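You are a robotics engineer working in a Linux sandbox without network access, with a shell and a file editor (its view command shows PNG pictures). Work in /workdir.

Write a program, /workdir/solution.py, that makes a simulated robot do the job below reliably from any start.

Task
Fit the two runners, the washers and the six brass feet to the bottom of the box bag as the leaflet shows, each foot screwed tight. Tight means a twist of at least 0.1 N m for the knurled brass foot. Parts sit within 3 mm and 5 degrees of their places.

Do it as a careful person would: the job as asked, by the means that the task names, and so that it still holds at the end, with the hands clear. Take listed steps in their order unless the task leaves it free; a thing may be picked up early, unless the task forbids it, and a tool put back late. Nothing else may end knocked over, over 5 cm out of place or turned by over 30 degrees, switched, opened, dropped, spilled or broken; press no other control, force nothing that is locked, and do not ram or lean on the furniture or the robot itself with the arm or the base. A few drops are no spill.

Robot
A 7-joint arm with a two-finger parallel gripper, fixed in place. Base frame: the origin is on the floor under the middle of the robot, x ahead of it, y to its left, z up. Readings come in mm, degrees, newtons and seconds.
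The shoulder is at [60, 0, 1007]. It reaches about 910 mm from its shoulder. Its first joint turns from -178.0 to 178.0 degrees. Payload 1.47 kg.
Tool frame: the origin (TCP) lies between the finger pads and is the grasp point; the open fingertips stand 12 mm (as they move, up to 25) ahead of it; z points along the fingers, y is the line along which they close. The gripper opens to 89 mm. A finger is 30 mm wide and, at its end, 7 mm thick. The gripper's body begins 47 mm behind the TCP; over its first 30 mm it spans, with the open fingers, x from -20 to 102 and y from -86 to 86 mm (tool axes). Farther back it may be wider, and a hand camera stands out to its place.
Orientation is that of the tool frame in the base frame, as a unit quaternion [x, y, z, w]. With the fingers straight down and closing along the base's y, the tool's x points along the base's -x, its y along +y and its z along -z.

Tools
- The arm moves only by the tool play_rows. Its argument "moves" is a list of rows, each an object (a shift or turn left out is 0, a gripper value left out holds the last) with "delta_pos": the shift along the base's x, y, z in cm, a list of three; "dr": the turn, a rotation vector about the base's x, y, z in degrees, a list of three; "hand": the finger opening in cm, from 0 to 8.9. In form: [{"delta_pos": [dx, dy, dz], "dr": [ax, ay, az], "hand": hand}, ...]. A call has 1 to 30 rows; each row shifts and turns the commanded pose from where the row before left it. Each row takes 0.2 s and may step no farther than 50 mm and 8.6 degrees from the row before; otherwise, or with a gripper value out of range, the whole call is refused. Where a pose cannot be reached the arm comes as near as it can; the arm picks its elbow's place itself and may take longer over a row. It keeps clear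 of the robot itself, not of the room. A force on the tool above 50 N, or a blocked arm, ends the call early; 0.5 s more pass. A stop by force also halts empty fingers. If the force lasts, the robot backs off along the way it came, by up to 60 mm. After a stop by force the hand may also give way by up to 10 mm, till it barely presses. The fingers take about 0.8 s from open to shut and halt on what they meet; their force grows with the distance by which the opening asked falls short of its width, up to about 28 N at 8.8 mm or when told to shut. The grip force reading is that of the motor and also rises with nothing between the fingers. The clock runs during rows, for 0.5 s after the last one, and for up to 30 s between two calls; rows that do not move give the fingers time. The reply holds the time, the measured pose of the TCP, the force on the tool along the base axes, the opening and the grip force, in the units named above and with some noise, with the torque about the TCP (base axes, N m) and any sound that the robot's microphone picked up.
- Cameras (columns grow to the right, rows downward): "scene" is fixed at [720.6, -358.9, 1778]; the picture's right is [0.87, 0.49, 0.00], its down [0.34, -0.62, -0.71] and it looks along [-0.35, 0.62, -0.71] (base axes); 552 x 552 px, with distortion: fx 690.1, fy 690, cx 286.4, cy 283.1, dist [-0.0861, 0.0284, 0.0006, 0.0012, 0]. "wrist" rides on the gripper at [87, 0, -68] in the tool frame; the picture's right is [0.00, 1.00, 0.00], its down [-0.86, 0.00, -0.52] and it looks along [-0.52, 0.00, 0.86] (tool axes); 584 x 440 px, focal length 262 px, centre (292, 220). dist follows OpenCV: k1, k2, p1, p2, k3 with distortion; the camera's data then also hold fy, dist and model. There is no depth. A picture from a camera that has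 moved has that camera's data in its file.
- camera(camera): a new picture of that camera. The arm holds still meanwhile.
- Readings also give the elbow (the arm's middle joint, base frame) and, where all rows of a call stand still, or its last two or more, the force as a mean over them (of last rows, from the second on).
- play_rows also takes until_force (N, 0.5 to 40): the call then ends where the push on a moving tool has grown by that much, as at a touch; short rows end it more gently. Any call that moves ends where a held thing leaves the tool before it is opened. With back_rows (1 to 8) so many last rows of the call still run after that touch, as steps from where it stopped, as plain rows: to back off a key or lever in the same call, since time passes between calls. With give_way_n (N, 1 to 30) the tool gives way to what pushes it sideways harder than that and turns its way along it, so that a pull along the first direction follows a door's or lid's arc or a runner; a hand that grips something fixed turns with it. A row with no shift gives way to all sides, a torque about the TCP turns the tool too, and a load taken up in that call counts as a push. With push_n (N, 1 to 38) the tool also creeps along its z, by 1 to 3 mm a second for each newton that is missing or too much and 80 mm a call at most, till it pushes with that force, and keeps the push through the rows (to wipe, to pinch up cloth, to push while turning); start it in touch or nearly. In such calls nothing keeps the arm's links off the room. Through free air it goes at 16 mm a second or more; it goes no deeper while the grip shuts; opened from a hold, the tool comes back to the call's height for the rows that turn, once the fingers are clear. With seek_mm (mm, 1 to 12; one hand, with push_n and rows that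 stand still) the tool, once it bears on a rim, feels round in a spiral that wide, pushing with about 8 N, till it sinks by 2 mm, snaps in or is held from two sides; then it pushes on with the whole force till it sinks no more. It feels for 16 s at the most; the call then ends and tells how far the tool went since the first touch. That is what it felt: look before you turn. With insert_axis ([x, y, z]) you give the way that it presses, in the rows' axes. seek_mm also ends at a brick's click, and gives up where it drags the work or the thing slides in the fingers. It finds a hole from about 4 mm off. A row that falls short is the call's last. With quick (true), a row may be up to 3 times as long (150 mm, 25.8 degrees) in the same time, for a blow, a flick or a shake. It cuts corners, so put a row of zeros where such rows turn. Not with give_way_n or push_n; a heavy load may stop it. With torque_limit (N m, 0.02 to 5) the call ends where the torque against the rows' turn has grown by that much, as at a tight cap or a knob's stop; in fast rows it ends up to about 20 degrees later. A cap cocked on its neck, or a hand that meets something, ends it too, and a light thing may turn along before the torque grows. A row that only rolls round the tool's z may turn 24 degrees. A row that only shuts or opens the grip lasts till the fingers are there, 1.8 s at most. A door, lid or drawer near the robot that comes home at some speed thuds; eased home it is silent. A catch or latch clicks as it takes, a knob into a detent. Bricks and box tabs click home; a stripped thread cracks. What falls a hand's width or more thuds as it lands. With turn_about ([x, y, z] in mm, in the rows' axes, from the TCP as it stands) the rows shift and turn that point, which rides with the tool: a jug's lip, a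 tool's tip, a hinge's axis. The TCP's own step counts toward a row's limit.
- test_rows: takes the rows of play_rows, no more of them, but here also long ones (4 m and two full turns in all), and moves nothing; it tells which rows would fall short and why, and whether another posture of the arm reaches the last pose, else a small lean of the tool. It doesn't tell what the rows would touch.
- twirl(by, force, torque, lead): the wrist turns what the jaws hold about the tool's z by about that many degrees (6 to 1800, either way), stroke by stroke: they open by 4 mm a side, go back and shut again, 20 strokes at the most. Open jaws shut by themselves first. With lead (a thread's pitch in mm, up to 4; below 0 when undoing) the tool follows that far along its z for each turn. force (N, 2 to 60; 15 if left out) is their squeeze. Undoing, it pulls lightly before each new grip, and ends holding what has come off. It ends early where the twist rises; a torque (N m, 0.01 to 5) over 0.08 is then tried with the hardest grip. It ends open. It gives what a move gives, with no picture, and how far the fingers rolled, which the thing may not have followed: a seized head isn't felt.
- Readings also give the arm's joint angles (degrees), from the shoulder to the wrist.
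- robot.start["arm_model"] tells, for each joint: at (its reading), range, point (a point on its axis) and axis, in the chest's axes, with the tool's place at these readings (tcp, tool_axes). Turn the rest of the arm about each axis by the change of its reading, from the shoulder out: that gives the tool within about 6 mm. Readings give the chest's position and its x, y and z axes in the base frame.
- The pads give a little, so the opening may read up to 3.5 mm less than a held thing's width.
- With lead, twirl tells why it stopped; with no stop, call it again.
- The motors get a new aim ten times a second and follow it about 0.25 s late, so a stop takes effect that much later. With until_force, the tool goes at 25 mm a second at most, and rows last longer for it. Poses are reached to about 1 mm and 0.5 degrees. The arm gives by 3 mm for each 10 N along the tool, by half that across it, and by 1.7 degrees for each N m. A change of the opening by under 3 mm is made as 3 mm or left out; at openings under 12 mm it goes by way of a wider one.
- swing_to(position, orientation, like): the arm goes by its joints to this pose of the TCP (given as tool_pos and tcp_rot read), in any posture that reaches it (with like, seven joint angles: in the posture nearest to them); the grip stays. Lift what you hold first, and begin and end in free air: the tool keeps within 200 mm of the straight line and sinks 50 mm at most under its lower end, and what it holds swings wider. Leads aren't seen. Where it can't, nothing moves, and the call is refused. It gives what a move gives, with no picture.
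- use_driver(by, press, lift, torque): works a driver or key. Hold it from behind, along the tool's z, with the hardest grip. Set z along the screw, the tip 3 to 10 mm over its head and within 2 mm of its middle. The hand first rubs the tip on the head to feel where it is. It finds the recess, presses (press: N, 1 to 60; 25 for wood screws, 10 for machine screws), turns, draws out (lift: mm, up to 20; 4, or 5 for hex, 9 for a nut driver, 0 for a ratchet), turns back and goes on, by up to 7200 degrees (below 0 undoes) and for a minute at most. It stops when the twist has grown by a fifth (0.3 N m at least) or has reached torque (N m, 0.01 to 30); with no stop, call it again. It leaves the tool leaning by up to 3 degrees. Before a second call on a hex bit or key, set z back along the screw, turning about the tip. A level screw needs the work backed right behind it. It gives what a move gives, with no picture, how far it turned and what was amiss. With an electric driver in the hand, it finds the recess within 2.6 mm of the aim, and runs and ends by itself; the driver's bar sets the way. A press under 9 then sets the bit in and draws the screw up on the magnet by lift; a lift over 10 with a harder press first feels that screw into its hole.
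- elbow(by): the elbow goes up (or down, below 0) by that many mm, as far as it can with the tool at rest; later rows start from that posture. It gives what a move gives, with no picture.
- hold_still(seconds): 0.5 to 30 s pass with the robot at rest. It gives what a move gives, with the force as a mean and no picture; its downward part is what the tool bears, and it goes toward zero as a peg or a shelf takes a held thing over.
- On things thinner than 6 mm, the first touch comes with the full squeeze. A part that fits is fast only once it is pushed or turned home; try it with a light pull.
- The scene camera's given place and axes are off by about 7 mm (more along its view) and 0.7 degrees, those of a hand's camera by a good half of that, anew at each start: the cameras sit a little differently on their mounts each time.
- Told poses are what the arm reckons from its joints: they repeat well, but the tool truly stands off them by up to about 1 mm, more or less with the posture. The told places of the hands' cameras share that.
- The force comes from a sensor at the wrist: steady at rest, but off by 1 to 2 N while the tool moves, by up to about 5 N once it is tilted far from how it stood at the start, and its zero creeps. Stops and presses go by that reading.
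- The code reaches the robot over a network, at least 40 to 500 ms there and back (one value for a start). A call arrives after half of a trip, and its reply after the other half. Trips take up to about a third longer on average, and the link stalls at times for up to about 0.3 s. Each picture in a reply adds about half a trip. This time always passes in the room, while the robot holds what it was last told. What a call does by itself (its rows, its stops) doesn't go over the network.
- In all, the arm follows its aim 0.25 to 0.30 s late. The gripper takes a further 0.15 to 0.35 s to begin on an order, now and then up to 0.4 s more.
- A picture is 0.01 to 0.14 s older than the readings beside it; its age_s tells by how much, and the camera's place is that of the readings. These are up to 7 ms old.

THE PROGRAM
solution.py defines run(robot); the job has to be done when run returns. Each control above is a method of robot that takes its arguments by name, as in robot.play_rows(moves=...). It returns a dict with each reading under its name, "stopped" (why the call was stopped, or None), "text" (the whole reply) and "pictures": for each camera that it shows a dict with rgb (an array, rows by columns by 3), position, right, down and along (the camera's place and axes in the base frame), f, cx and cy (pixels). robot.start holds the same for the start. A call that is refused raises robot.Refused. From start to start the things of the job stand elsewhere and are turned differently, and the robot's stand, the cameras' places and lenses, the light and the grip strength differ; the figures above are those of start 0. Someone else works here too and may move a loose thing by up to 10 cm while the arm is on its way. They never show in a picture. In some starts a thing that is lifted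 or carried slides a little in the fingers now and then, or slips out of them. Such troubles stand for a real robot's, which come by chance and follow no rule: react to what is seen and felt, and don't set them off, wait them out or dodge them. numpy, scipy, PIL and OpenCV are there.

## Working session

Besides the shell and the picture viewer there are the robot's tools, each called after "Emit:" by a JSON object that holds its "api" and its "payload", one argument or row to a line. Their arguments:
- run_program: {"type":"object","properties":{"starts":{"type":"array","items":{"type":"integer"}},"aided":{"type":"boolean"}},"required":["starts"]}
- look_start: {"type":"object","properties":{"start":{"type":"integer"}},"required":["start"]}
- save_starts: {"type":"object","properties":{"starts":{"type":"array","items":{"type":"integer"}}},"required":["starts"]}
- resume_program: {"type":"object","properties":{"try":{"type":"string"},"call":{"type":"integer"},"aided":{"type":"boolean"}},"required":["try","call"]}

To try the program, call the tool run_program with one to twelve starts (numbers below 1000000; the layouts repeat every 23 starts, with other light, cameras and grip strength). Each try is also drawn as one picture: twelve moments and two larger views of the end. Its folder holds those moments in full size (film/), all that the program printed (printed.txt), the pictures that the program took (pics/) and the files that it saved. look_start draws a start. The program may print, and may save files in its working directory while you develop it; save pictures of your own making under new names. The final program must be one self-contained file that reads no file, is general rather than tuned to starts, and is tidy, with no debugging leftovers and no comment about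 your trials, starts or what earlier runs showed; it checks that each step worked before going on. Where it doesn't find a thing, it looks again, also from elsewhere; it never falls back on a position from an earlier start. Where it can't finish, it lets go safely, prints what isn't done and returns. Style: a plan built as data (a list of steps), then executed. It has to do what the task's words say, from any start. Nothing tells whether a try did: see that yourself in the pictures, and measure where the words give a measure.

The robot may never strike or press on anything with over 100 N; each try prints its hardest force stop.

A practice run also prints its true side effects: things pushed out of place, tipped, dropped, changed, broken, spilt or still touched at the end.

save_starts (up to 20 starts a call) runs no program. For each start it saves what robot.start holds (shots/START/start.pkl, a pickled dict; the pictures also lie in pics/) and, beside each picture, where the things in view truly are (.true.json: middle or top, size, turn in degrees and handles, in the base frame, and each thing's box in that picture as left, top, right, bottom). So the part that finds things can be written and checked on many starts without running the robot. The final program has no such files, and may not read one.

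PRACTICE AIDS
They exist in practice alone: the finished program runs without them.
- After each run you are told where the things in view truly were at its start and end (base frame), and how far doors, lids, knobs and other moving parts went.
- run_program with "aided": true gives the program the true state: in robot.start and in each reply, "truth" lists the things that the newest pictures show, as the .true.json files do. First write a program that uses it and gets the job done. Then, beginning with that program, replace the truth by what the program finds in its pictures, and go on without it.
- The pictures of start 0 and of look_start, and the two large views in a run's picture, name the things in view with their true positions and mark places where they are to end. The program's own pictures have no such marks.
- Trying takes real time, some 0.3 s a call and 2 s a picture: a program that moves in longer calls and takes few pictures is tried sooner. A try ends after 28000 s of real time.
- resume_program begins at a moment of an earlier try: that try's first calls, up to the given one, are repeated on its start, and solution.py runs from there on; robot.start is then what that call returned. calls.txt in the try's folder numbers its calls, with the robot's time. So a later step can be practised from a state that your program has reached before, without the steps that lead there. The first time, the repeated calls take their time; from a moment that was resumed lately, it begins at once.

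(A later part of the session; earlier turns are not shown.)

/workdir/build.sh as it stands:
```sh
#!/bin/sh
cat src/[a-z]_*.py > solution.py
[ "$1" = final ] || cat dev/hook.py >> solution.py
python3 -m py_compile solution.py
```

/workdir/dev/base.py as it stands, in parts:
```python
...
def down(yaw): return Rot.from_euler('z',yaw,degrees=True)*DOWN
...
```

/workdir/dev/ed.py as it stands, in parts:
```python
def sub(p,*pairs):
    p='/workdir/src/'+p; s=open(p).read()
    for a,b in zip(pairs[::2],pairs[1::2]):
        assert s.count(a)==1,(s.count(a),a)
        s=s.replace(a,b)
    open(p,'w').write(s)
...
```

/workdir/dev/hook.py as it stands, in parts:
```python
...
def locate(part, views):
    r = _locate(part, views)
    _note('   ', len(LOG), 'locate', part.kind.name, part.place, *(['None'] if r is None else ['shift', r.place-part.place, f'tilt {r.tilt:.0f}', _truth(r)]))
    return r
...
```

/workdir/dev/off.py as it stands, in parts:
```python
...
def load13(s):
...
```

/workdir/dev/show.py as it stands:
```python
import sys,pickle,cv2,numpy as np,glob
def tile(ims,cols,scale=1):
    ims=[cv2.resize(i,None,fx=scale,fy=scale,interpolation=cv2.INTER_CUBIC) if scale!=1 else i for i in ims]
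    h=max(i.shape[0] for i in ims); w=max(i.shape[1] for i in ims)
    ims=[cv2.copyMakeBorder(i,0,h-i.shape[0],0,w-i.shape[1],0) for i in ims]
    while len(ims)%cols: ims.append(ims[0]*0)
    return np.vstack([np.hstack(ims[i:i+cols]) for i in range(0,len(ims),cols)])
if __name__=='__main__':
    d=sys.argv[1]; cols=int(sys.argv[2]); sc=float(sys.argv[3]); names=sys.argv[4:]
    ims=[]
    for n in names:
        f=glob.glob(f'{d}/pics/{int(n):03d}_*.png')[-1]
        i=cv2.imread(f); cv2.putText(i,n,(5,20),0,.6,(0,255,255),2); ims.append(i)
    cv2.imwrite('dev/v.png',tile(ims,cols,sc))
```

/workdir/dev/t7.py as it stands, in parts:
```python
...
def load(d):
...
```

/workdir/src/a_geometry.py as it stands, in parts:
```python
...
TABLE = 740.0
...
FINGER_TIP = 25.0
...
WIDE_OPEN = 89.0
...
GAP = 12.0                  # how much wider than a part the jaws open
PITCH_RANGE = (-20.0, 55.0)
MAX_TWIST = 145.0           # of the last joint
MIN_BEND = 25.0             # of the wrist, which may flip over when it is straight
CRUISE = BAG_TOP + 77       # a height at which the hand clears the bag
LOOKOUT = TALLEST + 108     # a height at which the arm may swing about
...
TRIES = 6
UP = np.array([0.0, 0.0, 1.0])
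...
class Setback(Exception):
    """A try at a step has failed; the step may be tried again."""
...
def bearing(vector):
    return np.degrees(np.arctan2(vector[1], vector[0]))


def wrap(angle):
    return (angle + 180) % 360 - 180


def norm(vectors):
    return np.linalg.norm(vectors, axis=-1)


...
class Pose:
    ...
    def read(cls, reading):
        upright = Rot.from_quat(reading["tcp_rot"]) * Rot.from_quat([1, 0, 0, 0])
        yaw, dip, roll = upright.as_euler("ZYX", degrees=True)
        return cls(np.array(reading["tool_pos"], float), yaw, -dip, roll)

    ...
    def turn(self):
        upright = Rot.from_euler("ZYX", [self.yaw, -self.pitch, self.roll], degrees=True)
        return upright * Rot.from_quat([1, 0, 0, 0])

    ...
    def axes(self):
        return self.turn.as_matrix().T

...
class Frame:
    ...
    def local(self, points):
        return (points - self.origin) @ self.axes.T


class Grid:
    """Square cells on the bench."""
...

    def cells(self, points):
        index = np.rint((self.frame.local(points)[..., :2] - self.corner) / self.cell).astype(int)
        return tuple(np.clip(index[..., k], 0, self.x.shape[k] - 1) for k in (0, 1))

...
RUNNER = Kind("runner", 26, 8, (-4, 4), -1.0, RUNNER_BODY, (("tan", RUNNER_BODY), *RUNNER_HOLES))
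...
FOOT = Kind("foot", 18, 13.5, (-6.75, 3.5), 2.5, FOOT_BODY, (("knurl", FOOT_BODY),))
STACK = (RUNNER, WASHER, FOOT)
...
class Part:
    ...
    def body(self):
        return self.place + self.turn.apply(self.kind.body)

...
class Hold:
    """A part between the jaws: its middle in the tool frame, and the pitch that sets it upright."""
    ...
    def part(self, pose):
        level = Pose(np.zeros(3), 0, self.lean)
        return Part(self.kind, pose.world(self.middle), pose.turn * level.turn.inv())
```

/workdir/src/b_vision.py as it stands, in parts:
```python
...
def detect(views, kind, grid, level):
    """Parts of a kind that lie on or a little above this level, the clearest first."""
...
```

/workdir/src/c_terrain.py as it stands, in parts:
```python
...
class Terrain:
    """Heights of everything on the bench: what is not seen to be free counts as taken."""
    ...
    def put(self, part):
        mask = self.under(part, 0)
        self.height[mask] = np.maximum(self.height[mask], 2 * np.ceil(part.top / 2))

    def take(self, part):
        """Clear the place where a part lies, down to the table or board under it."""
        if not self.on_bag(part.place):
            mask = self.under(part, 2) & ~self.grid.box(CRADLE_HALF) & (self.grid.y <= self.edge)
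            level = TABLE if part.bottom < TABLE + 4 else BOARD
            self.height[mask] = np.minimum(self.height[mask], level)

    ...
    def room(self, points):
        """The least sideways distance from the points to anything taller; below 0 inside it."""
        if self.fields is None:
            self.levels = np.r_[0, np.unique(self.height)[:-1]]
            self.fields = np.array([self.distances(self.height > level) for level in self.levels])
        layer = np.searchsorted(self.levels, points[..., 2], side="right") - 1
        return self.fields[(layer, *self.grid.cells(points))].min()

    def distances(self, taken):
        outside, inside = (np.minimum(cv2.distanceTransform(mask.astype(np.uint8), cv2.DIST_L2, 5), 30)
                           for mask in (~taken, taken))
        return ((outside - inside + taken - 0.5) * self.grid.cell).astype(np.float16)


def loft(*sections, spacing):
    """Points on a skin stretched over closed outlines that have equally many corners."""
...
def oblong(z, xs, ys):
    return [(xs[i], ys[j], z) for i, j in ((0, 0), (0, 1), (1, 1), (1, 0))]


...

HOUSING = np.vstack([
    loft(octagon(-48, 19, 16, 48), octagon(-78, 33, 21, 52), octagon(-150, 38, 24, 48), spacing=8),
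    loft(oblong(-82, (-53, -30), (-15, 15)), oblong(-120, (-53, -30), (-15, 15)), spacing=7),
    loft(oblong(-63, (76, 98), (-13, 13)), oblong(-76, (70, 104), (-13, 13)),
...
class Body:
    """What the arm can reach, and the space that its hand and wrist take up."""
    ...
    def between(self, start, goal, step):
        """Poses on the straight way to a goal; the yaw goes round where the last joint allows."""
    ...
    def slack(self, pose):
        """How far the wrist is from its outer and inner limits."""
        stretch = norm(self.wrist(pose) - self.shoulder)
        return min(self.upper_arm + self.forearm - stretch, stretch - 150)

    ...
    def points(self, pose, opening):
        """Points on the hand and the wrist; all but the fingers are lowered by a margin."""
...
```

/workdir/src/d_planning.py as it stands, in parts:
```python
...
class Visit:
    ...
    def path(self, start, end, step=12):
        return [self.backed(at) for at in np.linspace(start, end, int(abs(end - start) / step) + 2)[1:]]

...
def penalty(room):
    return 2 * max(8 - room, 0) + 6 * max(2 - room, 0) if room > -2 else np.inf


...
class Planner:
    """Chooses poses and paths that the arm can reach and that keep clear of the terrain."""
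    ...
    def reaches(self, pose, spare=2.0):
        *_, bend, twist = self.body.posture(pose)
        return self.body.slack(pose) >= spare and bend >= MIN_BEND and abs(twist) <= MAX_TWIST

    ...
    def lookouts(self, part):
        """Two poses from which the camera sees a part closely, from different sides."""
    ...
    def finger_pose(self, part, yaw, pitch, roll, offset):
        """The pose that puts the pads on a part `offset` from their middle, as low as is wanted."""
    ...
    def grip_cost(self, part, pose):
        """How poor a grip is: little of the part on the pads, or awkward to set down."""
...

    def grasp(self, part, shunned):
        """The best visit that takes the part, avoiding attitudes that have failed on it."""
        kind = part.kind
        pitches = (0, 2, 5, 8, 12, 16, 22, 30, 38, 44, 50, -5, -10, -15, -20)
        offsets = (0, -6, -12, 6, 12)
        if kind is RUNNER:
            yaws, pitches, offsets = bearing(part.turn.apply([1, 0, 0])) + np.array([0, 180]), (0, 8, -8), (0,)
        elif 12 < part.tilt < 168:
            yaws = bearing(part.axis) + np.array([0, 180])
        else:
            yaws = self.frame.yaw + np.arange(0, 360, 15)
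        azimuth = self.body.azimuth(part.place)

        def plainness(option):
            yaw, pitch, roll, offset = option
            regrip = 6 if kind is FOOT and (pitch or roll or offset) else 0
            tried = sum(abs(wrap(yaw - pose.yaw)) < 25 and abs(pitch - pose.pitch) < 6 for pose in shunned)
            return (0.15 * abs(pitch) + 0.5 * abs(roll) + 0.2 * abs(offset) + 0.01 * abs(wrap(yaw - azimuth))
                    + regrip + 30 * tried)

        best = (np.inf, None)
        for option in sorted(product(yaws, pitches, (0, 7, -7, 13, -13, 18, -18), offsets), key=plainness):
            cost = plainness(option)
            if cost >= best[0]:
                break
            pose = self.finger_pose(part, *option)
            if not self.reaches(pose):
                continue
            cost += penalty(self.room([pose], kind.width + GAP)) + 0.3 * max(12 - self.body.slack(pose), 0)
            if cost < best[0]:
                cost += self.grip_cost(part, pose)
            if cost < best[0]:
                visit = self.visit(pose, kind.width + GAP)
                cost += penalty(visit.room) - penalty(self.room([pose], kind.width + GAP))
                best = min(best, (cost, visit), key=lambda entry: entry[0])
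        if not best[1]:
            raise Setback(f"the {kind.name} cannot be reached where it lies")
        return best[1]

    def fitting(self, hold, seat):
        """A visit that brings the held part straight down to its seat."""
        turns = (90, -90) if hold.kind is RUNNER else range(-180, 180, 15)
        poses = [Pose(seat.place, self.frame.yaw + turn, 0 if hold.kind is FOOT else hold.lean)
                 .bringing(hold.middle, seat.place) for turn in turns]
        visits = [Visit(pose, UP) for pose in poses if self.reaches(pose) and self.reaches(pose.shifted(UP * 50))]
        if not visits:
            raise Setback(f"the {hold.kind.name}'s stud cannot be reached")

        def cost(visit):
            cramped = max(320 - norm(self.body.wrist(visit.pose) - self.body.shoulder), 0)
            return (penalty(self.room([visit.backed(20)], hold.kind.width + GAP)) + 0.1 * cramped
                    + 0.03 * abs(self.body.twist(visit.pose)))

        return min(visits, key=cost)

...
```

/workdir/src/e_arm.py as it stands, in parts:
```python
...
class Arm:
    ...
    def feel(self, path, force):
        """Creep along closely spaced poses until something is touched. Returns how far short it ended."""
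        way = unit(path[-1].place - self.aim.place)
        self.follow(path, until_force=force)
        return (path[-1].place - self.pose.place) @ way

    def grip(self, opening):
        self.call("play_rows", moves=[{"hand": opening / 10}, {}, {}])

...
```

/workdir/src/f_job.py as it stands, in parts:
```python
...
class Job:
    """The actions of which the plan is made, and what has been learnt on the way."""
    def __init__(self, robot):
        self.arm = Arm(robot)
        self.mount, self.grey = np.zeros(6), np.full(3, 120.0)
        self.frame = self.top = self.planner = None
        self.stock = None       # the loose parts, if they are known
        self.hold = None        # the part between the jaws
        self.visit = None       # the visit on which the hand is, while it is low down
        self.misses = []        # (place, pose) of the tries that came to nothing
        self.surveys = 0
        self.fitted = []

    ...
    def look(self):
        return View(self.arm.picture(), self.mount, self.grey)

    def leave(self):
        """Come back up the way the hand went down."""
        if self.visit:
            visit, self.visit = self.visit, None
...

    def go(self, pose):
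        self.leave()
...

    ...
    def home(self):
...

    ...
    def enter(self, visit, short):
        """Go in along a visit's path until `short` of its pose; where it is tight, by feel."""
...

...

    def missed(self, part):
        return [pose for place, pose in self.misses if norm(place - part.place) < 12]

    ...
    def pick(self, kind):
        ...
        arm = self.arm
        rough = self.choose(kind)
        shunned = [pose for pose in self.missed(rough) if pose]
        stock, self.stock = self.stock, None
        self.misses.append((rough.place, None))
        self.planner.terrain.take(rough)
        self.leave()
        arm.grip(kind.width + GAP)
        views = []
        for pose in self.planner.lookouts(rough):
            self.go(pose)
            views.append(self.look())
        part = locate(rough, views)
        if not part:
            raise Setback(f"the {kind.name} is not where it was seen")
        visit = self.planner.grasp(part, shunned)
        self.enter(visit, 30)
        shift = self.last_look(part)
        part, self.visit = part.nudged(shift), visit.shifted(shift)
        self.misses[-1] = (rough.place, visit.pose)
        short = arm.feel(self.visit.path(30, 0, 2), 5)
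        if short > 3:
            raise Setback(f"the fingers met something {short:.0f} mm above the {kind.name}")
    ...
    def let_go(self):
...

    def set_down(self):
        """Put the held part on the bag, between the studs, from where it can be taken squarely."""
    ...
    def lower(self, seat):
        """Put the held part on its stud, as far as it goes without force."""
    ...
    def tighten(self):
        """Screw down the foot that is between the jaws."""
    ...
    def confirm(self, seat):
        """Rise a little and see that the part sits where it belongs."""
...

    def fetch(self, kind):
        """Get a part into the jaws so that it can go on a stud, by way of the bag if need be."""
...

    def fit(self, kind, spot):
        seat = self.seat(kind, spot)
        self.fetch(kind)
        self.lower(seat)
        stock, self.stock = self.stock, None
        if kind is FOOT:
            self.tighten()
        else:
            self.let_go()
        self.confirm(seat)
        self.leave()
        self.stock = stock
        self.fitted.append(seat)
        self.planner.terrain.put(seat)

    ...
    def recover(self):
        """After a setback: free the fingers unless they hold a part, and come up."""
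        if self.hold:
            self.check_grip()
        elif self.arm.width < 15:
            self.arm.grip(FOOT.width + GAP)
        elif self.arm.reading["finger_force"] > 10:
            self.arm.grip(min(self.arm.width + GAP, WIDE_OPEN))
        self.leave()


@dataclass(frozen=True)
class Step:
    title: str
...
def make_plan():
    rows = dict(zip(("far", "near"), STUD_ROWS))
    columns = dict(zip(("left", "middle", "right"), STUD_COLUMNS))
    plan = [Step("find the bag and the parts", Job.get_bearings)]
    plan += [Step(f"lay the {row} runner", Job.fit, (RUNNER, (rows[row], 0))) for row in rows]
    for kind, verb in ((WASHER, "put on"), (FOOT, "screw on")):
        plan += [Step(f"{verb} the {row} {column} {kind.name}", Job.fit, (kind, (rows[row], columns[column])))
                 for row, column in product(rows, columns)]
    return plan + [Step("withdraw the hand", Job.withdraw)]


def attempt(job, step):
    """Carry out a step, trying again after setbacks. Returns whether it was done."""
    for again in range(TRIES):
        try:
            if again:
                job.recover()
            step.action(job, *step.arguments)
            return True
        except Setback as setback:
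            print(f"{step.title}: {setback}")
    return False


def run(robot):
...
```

```bash
cd /workdir && cat dev/hook.py dev/off.py dev/t16.py dev/ed.py; ls runs
```

```text
# ---- development hook
import pickle, traceback, time as _time
LOG = []; REAL = {}
def _note(*a): print(' '.join(np.array2string(np.asarray(x,float),precision=1,suppress_small=True,max_line_width=200) if isinstance(x,(np.ndarray,list,float)) else str(x) for x in a), file=_F, flush=True)
_F = open('trace.txt','w')
_call = Arm.call
def _logged(self, name, **k):
    t0=_time.time(); r = _call(self, name, **k); n = len(LOG)+1; REAL[name]=REAL.get(name,0)+_time.time()-t0
    keep = {x: r[x] for x in r if x not in ('pictures',)}
    if name == 'camera': keep['picture'] = r['pictures'][k['camera']]
    LOG.append((name, k, keep))
    if name != 'camera' and (r['stopped'] or name != 'play_rows' or 'sound' in r['text'] or 'until_force' in k):
        _note(' ', n, name, f"t{r['t']:.0f}", np.array(r['tool_pos']), 'F', np.array(r['ft_force']), 'g', r['grip_width'], 'J', np.array(r['joint angles'])[[0,2,4,5,6]].round(), str(r['stopped'])[:60], [x for x in r['text'].split('\n') if 'sound' in x or 'rolled' in x].__repr__())
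    return r
Arm.call = _logged
def _truth(part):
    T = [o for n,k,r in LOG[-12:] for o in (r.get('truth') or []) if part.kind.name in o['name'] and 'rest' not in o['name']][::-1]
    T = [o for o in (LOG[-1][2].get('truth') or []) if part.kind.name in o['name'] and 'rest' not in o['name']]
    if not T: return ''
    o = min(T, key=lambda o: norm(o['centre']-part.place)); return f"true-est {np.round(o['centre']-part.place,1)} tilt {o['tilt']}"
_adjust, _depth = adjust, [0]
def adjust(part, views, *a, **k):
    r = _adjust(part, views, *a, **k)
    caller = traceback.extract_stack(limit=3); who = caller[1].name if not caller[1].name.startswith('<') else caller[0].name
    if who not in ('detect','locate','map'): _note('   ', len(LOG), who, part.kind.name, 'shift', r[0].place-part.place, f'tilt {r[0].tilt:.1f} err {r[1]:.2f}', _truth(r[0]))
    return r
_locate = locate
def locate(part, views):
    r = _locate(part, views)
    _note('   ', len(LOG), 'locate', part.kind.name, part.place, *(['None'] if r is None else ['shift', r.place-part.place, f'tilt {r.tilt:.0f}', _truth(r)]))
    return r
_grasp = Planner.grasp
def _g(self, part, sh):
    v = _grasp(self, part, sh); h = Hold.of(part, v.pose)
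    _note('    grasp', self.frame.local(part.place), f'yaw {wrap(v.pose.yaw-self.frame.yaw):.0f} p {v.pose.pitch} r {v.pose.roll} room {v.room:.0f} slack {self.body.slack(v.pose):.0f}', h.middle, f'lean {h.lean:.0f}')
    return v
Planner.grasp = _g
_map = Job.map
def _m(self, views):
    _map(self, views); _note('    map', len(LOG), [sum(p.kind is k for p in self.stock) for k in STACK].__repr__(), 'edge', self.planner.terrain.edge, 'top', self.top, self.mount)
Job.map = _m
_attempt = attempt
def attempt(job, step):
    _note('#', len(LOG), step.title); LOG_JOB[:] = [job]
    return _attempt(job, step)
LOG_JOB = []
_init = Setback.__init__
def _si(self, m): _note('  !!', len(LOG), m); _init(self, m)
Setback.__init__ = _si
_run = run
def run(robot):
    t0 = _time.time()
    try: _run(robot)
    finally:
        j = LOG_JOB[0]
        _note('real', round(_time.time()-t0), 'calls', len(LOG), 't', j.arm.reading['t'], {k:round(v) for k,v in REAL.items()})
        pickle.dump(dict(log=LOG, mount=j.mount, grey=j.grey, top=j.top, frame=j.frame and (j.frame.origin, j.frame.yaw)), open('log.pkl','wb'))
import sys,pickle,glob,json,time; sys.path.insert(0,'dev')
for fn in sorted(glob.glob('src/[a-z]_*.py')): exec(compile(open(fn).read(),fn,'exec'))
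from show import tile
np.set_printoptions(linewidth=200,suppress=True,precision=1)
def load13(s):
    log=pickle.load(open(f'runs/013_start{s}/log.pkl','rb')); c,f=dict(log)['frame']; fr=Frame(c,f)
    pics=[r['pictures']['wrist'] for t,r in log if t in('first','survey','bag')]
    grey=table_colour([View(p) for p in pics[:7]],fr); V=[View(p,grey=grey) for p in pics]
    mount,fr,top=calibrate(V,fr); T={}
    for t,r in log:
        if t in('first','survey'):
            for o in r['truth']: T[(o['name'],tuple(o['centre']))]=o
    return V,mount,fr,top,list(T.values())
class Log:
    def __init__(s,name):
        d=pickle.load(open(f'runs/{name}/log.pkl','rb')); s.log=d['log']; s.mount=d['mount']; s.grey=d['grey']; s.top=d['top']; s.frame=Frame(*d['frame']); s.name=name
        s.trace=open(f'runs/{name}/trace.txt').read().split('\n')
    def view(s,n): return View(s.log[n-1][2]['picture'],s.mount,s.grey)
    def pose(s,n):
        while 'tool_pos' not in s.log[n-1][2]: n-=1
        return Pose.read(s.log[n-1][2])
    def truth(s,n,name,near):
        T=[o for o in s.log[n-1][2]['truth'] if name in o['name'] and 'rest' not in o['name']]
        return min(T,key=lambda o:norm(o['centre']-near))
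    def calls(s,tag): return [int(l.split()[0]) for l in s.trace if tag in l]
exec(open('dev/off.py').read())
import os
ims=[]
for s in map(int,sys.argv[1:]):
    V,mount,fr,top,T=load13(s); g=Grid(fr,(-300,280),(-440,380),1.5); PP=[]
    for kind in STACK:
        for p in detect(V[:7],kind,g,TABLE):
            o=min(T,key=lambda o:norm(o['centre']-p.place))
            if norm(o['centre']-p.place)>8: continue
            p=replace(p,place=np.array(o['centre'])-(0.25*UP if kind is FOOT else 0))
            if o['tilt']>170: p=replace(p,turn=Rot.from_euler('y',180,degrees=True))
            PP.append(p)
    ter=Terrain(V[:7],fr,top,PP); body=Body(pickle.load(open(f'shots/{s}/start.pkl','rb'))); pl=Planner(body,ter)
    ims.append(cv2.applyColorMap((np.sqrt((np.minimum(ter.height,1100)[::-1,::-1]-740)/360)*255).astype(np.uint8),cv2.COLORMAP_TURBO))
    PP.sort(key=lambda p:(STACK.index(p.kind),fr.local(p.place)[0]))
    for p in PP:
        kind=p.kind; t0=time.time(); ter.take(p)
        try: lk=[int(x.place[2]) for x in pl.lookouts(p)]
        except Setback as e: lk='NOLOOK'
        try:
            v=pl.grasp(p,[]); h=Hold.of(p,v.pose); r=v.room
            if v.pose.roll or r<6 or isinstance(lk,str) or time.time()-t0>8: print(s,kind.name,f'{fr.local(p.place)[:2].round()} yaw{wrap(v.pose.yaw-fr.yaw):.0f} p{v.pose.pitch} r{v.pose.roll} z{h.middle[2]:.0f} x{h.middle[0]:.0f} room{r:.0f} sl{body.slack(v.pose):.0f} {lk} {time.time()-t0:.1f}s')
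        except Setback as e: print(s,kind.name,f'{fr.local(p.place)} FAIL')
cv2.imwrite('dev/v.png',tile(ims,4,.9))
def sub(p,*pairs):
    p='/workdir/src/'+p; s=open(p).read()
    for a,b in zip(pairs[::2],pairs[1::2]):
        assert s.count(a)==1,(s.count(a),a)
        s=s.replace(a,b)
    open(p,'w').write(s)
def between(p,a,b,new):
    p='/workdir/src/'+p; s=open(p).read(); i=s.index(a); j=s.index(b,i) if b else len(s)
    open(p,'w').write(s[:i]+new+s[j:])
003_start2
004_start2
005_start2
006_start17
006_start2
007_start2
008_start2
009_start2
010_start2
011_start2
012_start2
013_start1
013_start10
013_start11
013_start12
013_start13
013_start15
013_start18
013_start19
013_start20
013_start3
013_start7
013_start9
014_start2
015_start2
016_start2
017_start9
018_start1
```

View /workdir/start0/pics/000_scene.png

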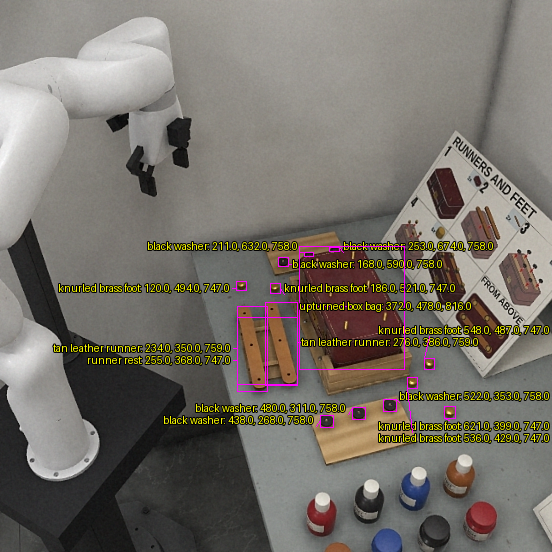

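```bash
cd /workdir && cat > dev/e30.py <<'EOF'
exec(open('dev/ed.py').read())
sub('d_planning.py' if 'HOUSING = ' in open('src/d_planning.py').read() else 'c_terrain.py',
 "loft(oblong(-82, (-53, -30), (-15, 15)), oblong(-120, (-53, -30), (-15, 15)), spacing=7),",
 "loft(oblong(-82, (-56.5, -30), (-15, 15)), oblong(-120, (-56.5, -30), (-15, 15)), spacing=7),")
sub('c_terrain.py',
"""        return self.fields[(layer, *self.grid.cells(points))].min()
""","""        return ndimage.map_coordinates(self.fields, [layer, *self.grid.index(points).T],
                                       order=1, mode="nearest").min()
""",
"return ((outside - inside + taken - 0.5) * self.grid.cell).astype(np.float16)",
"return ((outside - inside + taken - 0.5) * self.grid.cell).astype(np.float32)")
sub('a_geometry.py',
"""    def cells(self, points):
        index = np.rint((self.frame.local(points)[..., :2] - self.corner) / self.cell).astype(int)
""","""    def index(self, points):
        return (self.frame.local(points)[..., :2] - self.corner) / self.cell

    def cells(self, points):
        index = np.rint(self.index(points)).astype(int)
""")
sub('d_planning.py',
"""    return 2 * max(8 - room, 0) + 6 * max(2 - room, 0) if room > -2 else np.inf
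""","""    return 2 * max(8 - room, 0) + 6 * max(2 - room, 0) + 20 * max(-room, 0)


def descend(cost, start, steps):
    \"\"\"A pattern search: step along one coordinate or two for as long as the cost falls.\"\"\"
    moves = [steps * signs for signs in product((0, 1, -1), repeat=len(steps))
             if 0 < np.count_nonzero(signs) == np.count_nonzero(steps * signs) <= 2]
    best = (cost(start, np.inf), start)
    for scale in (1, 1, 1, 1, 0.5, 0.5):
        for move in moves:
            option = best[1] + scale * move
            best = min(best, (cost(option, best[0]), option), key=lambda entry: entry[0])
    return best
""")
between('d_planning.py','    def grasp(self, part, shunned):','    def fitting(self','''    def grasp(self, part, shunned):
        """The best visit that takes the part, avoiding attitudes that have failed on it."""
        kind, opening = part.kind, part.kind.width + GAP
        yaws, steps = self.frame.yaw + np.arange(0, 360, 15), np.array([5.0, 2.0, 2.0, 2.0])
        pitches, offsets = (0, 2, 5, 8, 12, 16, 22, 30, 38, 44, 50, -5, -10, -15, -20), (0, -6, -12, 6, 12)
        if kind is RUNNER:
            yaws, steps = bearing(part.turn.apply([1, 0, 0])) + np.array([0, 180]), steps * [0, 1, 1, 0]
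            pitches, offsets = (0, 8, -8), (0,)
        elif 12 < part.tilt < 168:
            yaws, steps = bearing(part.axis) + np.array([0, 180]), steps * [0, 1, 1, 1]
        azimuth = self.body.azimuth(part.place)

        def plainness(option):
            yaw, pitch, roll, offset = option
            regrip = 6 if kind is FOOT and (pitch or roll or offset) else 0
            tried = sum(abs(wrap(yaw - pose.yaw)) < 25 and abs(pitch - pose.pitch) < 6 for pose in shunned)
            return (0.15 * abs(pitch) + 0.5 * abs(roll) + 0.2 * abs(offset) + 0.01 * abs(wrap(yaw - azimuth))
                    + regrip + 30 * tried)

        def cost(option, bound):
            """What speaks against an option; infinite as soon as it is known to exceed the bound."""
            pose = self.finger_pose(part, *option)
            if not self.reaches(pose) or abs(pose.roll) > MAX_ROLL:
                return np.inf
            total = plainness(option) + 0.3 * max(12 - self.body.slack(pose), 0)
            tightness = penalty(self.room([pose], opening))
            if total + tightness < bound:
                total += self.grip_cost(part, pose)
            return total + penalty(self.visit(pose, opening).room) if total + tightness < bound else np.inf

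        ranked = [(np.inf, None)]
        for option in sorted(product(yaws, pitches, (0, 7, -7, 13, -13, 18, -18), offsets), key=plainness):
            bound = ranked[0][0] + (15 if ranked[0][0] > TIGHT else 0)
            if plainness(option) >= bound:
                break
            ranked = sorted(ranked + [(cost(option, bound), np.array(option))], key=lambda entry: entry[0])[:3]
        if ranked[0][0] > TIGHT:
            ranked = [descend(cost, option, steps) for worth, option in ranked if worth < np.inf]
        for _, option in sorted(ranked, key=lambda entry: entry[0])[:1]:
            visit = self.visit(self.finger_pose(part, *option), opening)
            if visit.room > -1.5:
                return visit
        raise Setback(f"the {kind.name} cannot be reached where it lies")

''')
sub('a_geometry.py',"PITCH_RANGE = (-20.0, 55.0)\n","PITCH_RANGE = (-20.0, 55.0)\nMAX_ROLL = 20.0\nTIGHT = 20.0                # the cost above which a grasp is searched for more finely\n")
sub('d_planning.py',"""        if not best[1]:
            raise Setback(f"there is nowhere""","""        if not best[1] or best[1].room < 0:
            raise Setback(f"there is nowhere""")
EOF
python3 dev/e30.py && sed -i 's/p{v.pose.pitch} r{v.pose.roll}/p{v.pose.pitch:.0f} r{v.pose.roll:.0f}/' dev/t16.py && (timeout 550 python3 dev/t16.py 11 13 7 > dev/o1.txt 2>&1 & timeout 550 python3 dev/t16.py 3 1 10 > dev/o2.txt 2>&1; wait; cat dev/o1.txt dev/o2.txt)
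```

```text
11 runner [-144.   12.] yaw96 p-8 r-7 z20 x0 room12 sl242 [851, 851] 0.1s
11 foot [-63. 144.] yaw92 p0 r-11 z23 x-11 room-0 sl145 [839, 818] 8.1s
13 foot [-70. 154.] yaw-88 p31 r0 z24 x-6 room1 sl89 [839, 818] 8.8s
7 runner [-145.   39.] yaw97 p0 r-7 z18 x-0 room12 sl233 [851, 851] 0.1s
3 runner [-131.   34.] yaw101 p-12 r-12 z23 x-0 room9 sl243 [915, 936] 0.6s
3 foot [ 80. 156.] yaw-75 p0 r6 z22 x11 room8 sl6 [818, 818] 5.8s
3 foot [126. -73.] yaw45 p0 r0 z21 x0 room5 sl22 [839, 839] 0.4s
1 foot [106. -89.] yaw-38 p0 r-10 z23 x-12 room8 sl74 [839, 879] 9.5s
1 foot [144. -24.] yaw45 p0 r0 z21 x0 room5 sl69 [839, 839] 0.2s
10 runner [-134.   -4.] yaw103 p-8 r-7 z20 x0 room4 sl226 [936, 936] 0.2s
10 foot [   9. -311.] yaw-90 p0 r0 z21 x0 room5 sl99 [839, 839] 0.4s
```

```bash
cd /workdir && cat > dev/t30.py <<'EOF'
exec(open('dev/off.py').read())
s=int(sys.argv[1]); xy=np.array(eval(sys.argv[2]))
V,mount,fr,top,T=load13(s); g=Grid(fr,(-300,280),(-440,380),1.5); PP=[]
for kind in STACK:
    for p in detect(V[:7],kind,g,TABLE):
        o=min(T,key=lambda o:norm(o['centre']-p.place))
        if norm(o['centre']-p.place)>8: continue
        PP.append(replace(p,place=np.array(o['centre'])-(0.25*UP if kind is FOOT else 0)))
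ter=Terrain(V[:7],fr,top,PP); body=Body(pickle.load(open(f'shots/{s}/start.pkl','rb'))); pl=Planner(body,ter)
p=min(PP,key=lambda p:norm(fr.local(p.place)[:2]-xy)); ter.take(p)
i,j=ter.grid.cells(p.place)
np.set_printoptions(linewidth=250)
print('cols y',ter.grid.y[0,j-8:j+22:2].astype(int))
for a in range(i+20,i-22,-2): print(f'{ter.grid.x[a,0]:5.0f}',(ter.height[a,j-8:j+22:2]-740).astype(int))
for opt in eval(sys.argv[3]):
    pose=pl.finger_pose(p,fr.yaw+opt[0],*opt[1:]); pts=body.points(pose,30)
    r=np.array([ter.room(q[None]) for q in pts]); k=r.argmin()
    print(opt,'room',r.min(),'at',fr.local(pts[k]),'tool',pose.axes@(pts[k]-pose.place),'reach',pl.reaches(pose),'grip',pl.grip_cost(p,pose),'visit',pl.visit(pose,30).room)
cv2.imwrite('dev/v.png',tile([v.rgb[...,::-1].astype(np.uint8) for v in V[:4]],2,1))
EOF
python3 dev/t30.py 11 "(-63,144)" "[(92,0,-11,-11),(90,-10,0,-11),(90,-15,0,-11),(135,0,0,-11),(-90,40,0,6)]"
```

```text
cols y [128 132 136 140 144 148 152 156 160 164 168 172 176 180 184]
  -24 [62 62 24  8  0  0  0  0  0  0  8  8  8  8  8]
  -28 [62 62 24  0  0  0  0  0  0  0  8  8  8  8  8]
  -32 [62 62 24  0  0  0  0  0  0  0  8  8  8  8  8]
  -36 [62 62 16  0  0  0  0  0  0  0  8  8  8  8  8]
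  -40 [62 62  8  0  0  0  0  0  0  0  0  8  8  8 20]
  -44 [62 62  8  8  8  0  0  0  0  0  0  8  8  8 20]
  -48 [62 62  8  8  8  0  0  0  0  0  0  8  8  8 20]
  -52 [62 62  8  0  0  0  0  0  0  0  0  8  8  8  8]
  -56 [62 62  0  0  0  0  0  0  0  0  0  8  8  8  8]
  -60 [62 62  0  0  0  0  0  0  0  0  0  8  8  8  8]
  -64 [62 62  0  0  0  0  0  0  0  0  0  8  8  8  8]
  -68 [62 62  0  0  0  0  0  0  0  0  0  8  8  8  8]
  -72 [62 62  0  0  0  0  0  0  0  0  0  8  8  8  8]
  -76 [62 62  8  0  0  0  0  0  0  0  0  8  8  8  8]
  -80 [62 62  8  0  0  0  0  0  0  0  0  8  8  8  8]
  -84 [8 0 0 0 0 0 0 0 0 0 0 8 8 8 8]
  -88 [0 0 0 0 0 0 0 0 0 0 0 8 8 8 8]
  -92 [0 0 0 0 0 0 0 0 0 0 0 8 8 8 8]
  -96 [0 0 0 0 0 0 0 0 0 0 0 8 8 8 8]
 -100 [ 0  0  0  0  0  0  0  0  0  0  0  8  8  8 20]
 -104 [ 0  0  0  0  0  0  0  0  0  0  0  8  8  8 20]
(92, 0, -11, -11) room -0.07199564 at [-78.7 169.1 742.3] tool [ 15. -15.  25.] reach True grip 4.0 visit -0.07199564
(90, -10, 0, -11) room -2.0222225 at [-44.8 139.4 746.2] tool [-15.   18.5  25. ] reach True grip 4.666666666666666 visit -2.0222225
(90, -15, 0, -11) room -1.1841011 at [-40.7 170.2 745.5] tool [15.  22.6 20.3] reach True grip inf visit -1.1841011
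(135, 0, 0, -11) room -18.188782 at [-41.8 100.8 845.5] tool [-56.5 -15.  -78. ] reach True grip 2.0 visit -18.188782
(-90, 40, 0, 6) room -23.953365 at [-63.3 375.  946.9] tool [ -42.6    0.  -266.9] reach False grip inf visit -inf
```

View /workdir/dev/v.png

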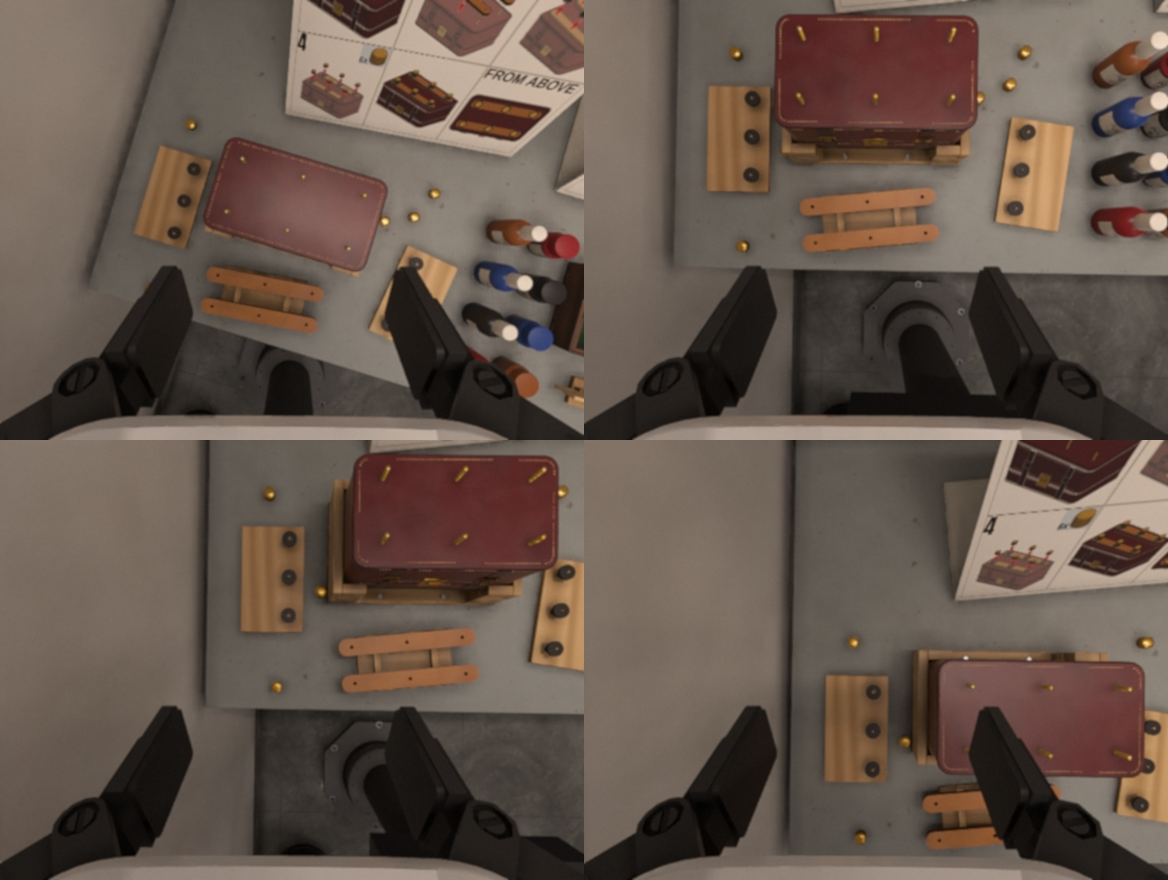

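```bash
cd /workdir && cat > dev/e31.py <<'EOF'
exec(open('dev/ed.py').read())
sub('f_job.py',
"""        self.surveys = 0
""","""        self.unchecked = False  # whether a part was left at the present seat without being seen there
        self.surveys = 0
""",
"""        views = []
        for pose in self.planner.lookouts(rough):
            self.go(pose)
            views.append(self.look())
        part = locate(rough, views)
        if not part:
""","""        part = self.examine(rough)
        if not part:
""",
"""    def missed(self, part):""",'''    def examine(self, rough):
        """Look closely at a part from two sides. Returns its exact pose, or None if it is not there."""
        views = []
        for pose in self.planner.lookouts(rough):
            self.go(pose)
            views.append(self.look())
        return locate(rough, views)

    def missed(self, part):''')
between('f_job.py','    def fit(self, kind, spot):','@dataclass(frozen=True)\nclass Step','''    def resume(self, seat):
        """After a setback at a seat, look what is there. Returns whether the part is in place."""
        part = self.examine(seat)
        if not part or norm((part.place - seat.place)[:2]) > 2.5:
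            return False
        if seat.kind is not FOOT:
            return abs(part.place[2] - seat.place[2]) < 2 and part.tilt < 4
        if part.tilt > 20:
            return False
        square = Hold(FOOT, UP * (FINGER_TIP + FOOT.side[0] + FOOT.tips), 0)
        self.arm.grip(FOOT.width + GAP)
        self.enter(self.planner.fitting(square, part), 20)
        if self.arm.feel(self.visit.path(20, 0, 2), 5) > 3:
            raise Setback("the fingers do not get round the foot on its stud")
        self.tighten()
        self.confirm(seat)
        return True

    def fit(self, kind, spot):
        seat = self.seat(kind, spot)
        if not (self.unchecked and self.resume(seat)):
            self.unchecked = False
            self.fetch(kind)
            self.lower(seat)
            stock, self.stock, self.unchecked = self.stock, None, True
            if kind is FOOT:
                self.tighten()
            else:
                self.let_go()
            self.confirm(seat)
            self.stock = stock
        self.leave()
        self.unchecked = False
        self.fitted.append(seat)
        self.planner.terrain.put(seat)

    def withdraw(self):
        """Set down whatever is still held and take the hand clear."""
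        if self.hold:
            self.set_down()
        if self.planner:
            self.go(self.home())

    def recover(self):
        """After a setback: free the fingers unless they hold a part, and come up."""
        if self.hold and abs(self.arm.width - self.hold.kind.width) > 4:
            self.hold = None
        if not self.hold and self.arm.reading["finger_force"] > 10:
            self.arm.grip(np.clip(self.arm.width + GAP, FOOT.width + GAP, WIDE_OPEN))
        self.leave()


''')
sub('f_job.py',
"""    return plan + [Step("withdraw the hand", Job.withdraw)]
""","""    return plan
""")
between('f_job.py','def run(robot):',None,'''def run(robot):
    job, plan = Job(robot), make_plan()
    while plan and attempt(job, plan[0]):
        plan.pop(0)
    last = Step("withdraw the hand", Job.withdraw)
    if not attempt(job, last):
        plan.append(last)
    print("Not done: " + "; ".join(step.title for step in plan) if plan else "The job is done.")
''')
sub('f_job.py',"""    for again in range(TRIES):
        try:
            if again:
                job.recover()
""","""    for _ in range(TRIES):
        try:
            job.recover()
""",
'''"""After a setback: free the fingers unless they hold a part, and come up."""''',
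'''"""Free the fingers unless they hold a part, and come up if the hand is low down."""''')
EOF
python3 dev/e31.py && sed -i 's/p {v.pose.pitch} r {v.pose.roll}/p {v.pose.pitch:.0f} r {v.pose.roll:.0f}/' dev/hook.py && ./build.sh && grep -n "finger_force" -r runs/016_start2/trace.txt | head -3; python3 - <<'EOF'
import pickle
d=pickle.load(open('/workdir/runs/016_start2/log.pkl','rb'))
for i,(n,k,r) in enumerate(d['log'][:75]):
    if n!='camera' and i>20: print(i+1,n,r['grip_width'],r['finger_force'],end=' | ')
EOF
```

```text
23 play_rows 89.0 0.0 | 25 play_rows 89.0 0.1 | 27 play_rows 89.0 0.0 | 29 play_rows 38.1 0.0 | 30 play_rows 38.1 0.1 | 31 swing_to 38.1 0.1 | 32 hold_still 38.1 0.1 | 33 play_rows 38.1 0.0 | 35 play_rows 38.1 0.0 | 37 play_rows 38.1 0.2 | 38 play_rows 38.1 0.0 | 40 play_rows 38.1 0.1 | 41 play_rows 38.1 0.1 | 42 play_rows 25.9 27.7 | 43 play_rows 25.9 27.9 | 44 play_rows 25.9 27.8 | 45 play_rows 25.9 27.9 | 47 play_rows 25.9 28.3 | 48 play_rows 25.9 28.1 | 49 play_rows 38.4 0.0 | 50 play_rows 38.4 0.0 | 51 play_rows 38.4 0.2 | 52 play_rows 38.4 0.1 | 54 play_rows 38.4 0.0 | 55 swing_to 38.4 0.1 | 56 hold_still 38.4 0.1 | 57 play_rows 38.4 0.0 | 59 play_rows 38.4 0.1 | 60 play_rows 38.4 0.0 | 62 play_rows 38.4 0.1 | 63 play_rows 38.4 0.0 | 64 play_rows 25.9 28.2 | 65 play_rows 25.9 27.8 | 66 play_rows 25.9 28.0 | 67 play_rows 25.9 28.1 | 69 play_rows 25.9 27.7 | 70 play_rows 25.9 27.9 | 71 play_rows 37.8 0.1 | 72 play_rows 37.8 0.0 | 73 play_rows 37.8 0.1 | 74 play_rows 37.8 0.0 | 
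```

```bash
cd /workdir && python3 - <<'EOF'
exec(open('dev/ed.py').read())
sub('f_job.py','if not self.hold and self.arm.reading["finger_force"] > 10:','if not self.hold and (self.arm.width < 10 or self.arm.reading["finger_force"] > 10):')
EOF
./build.sh
```

```text
(no output)
```

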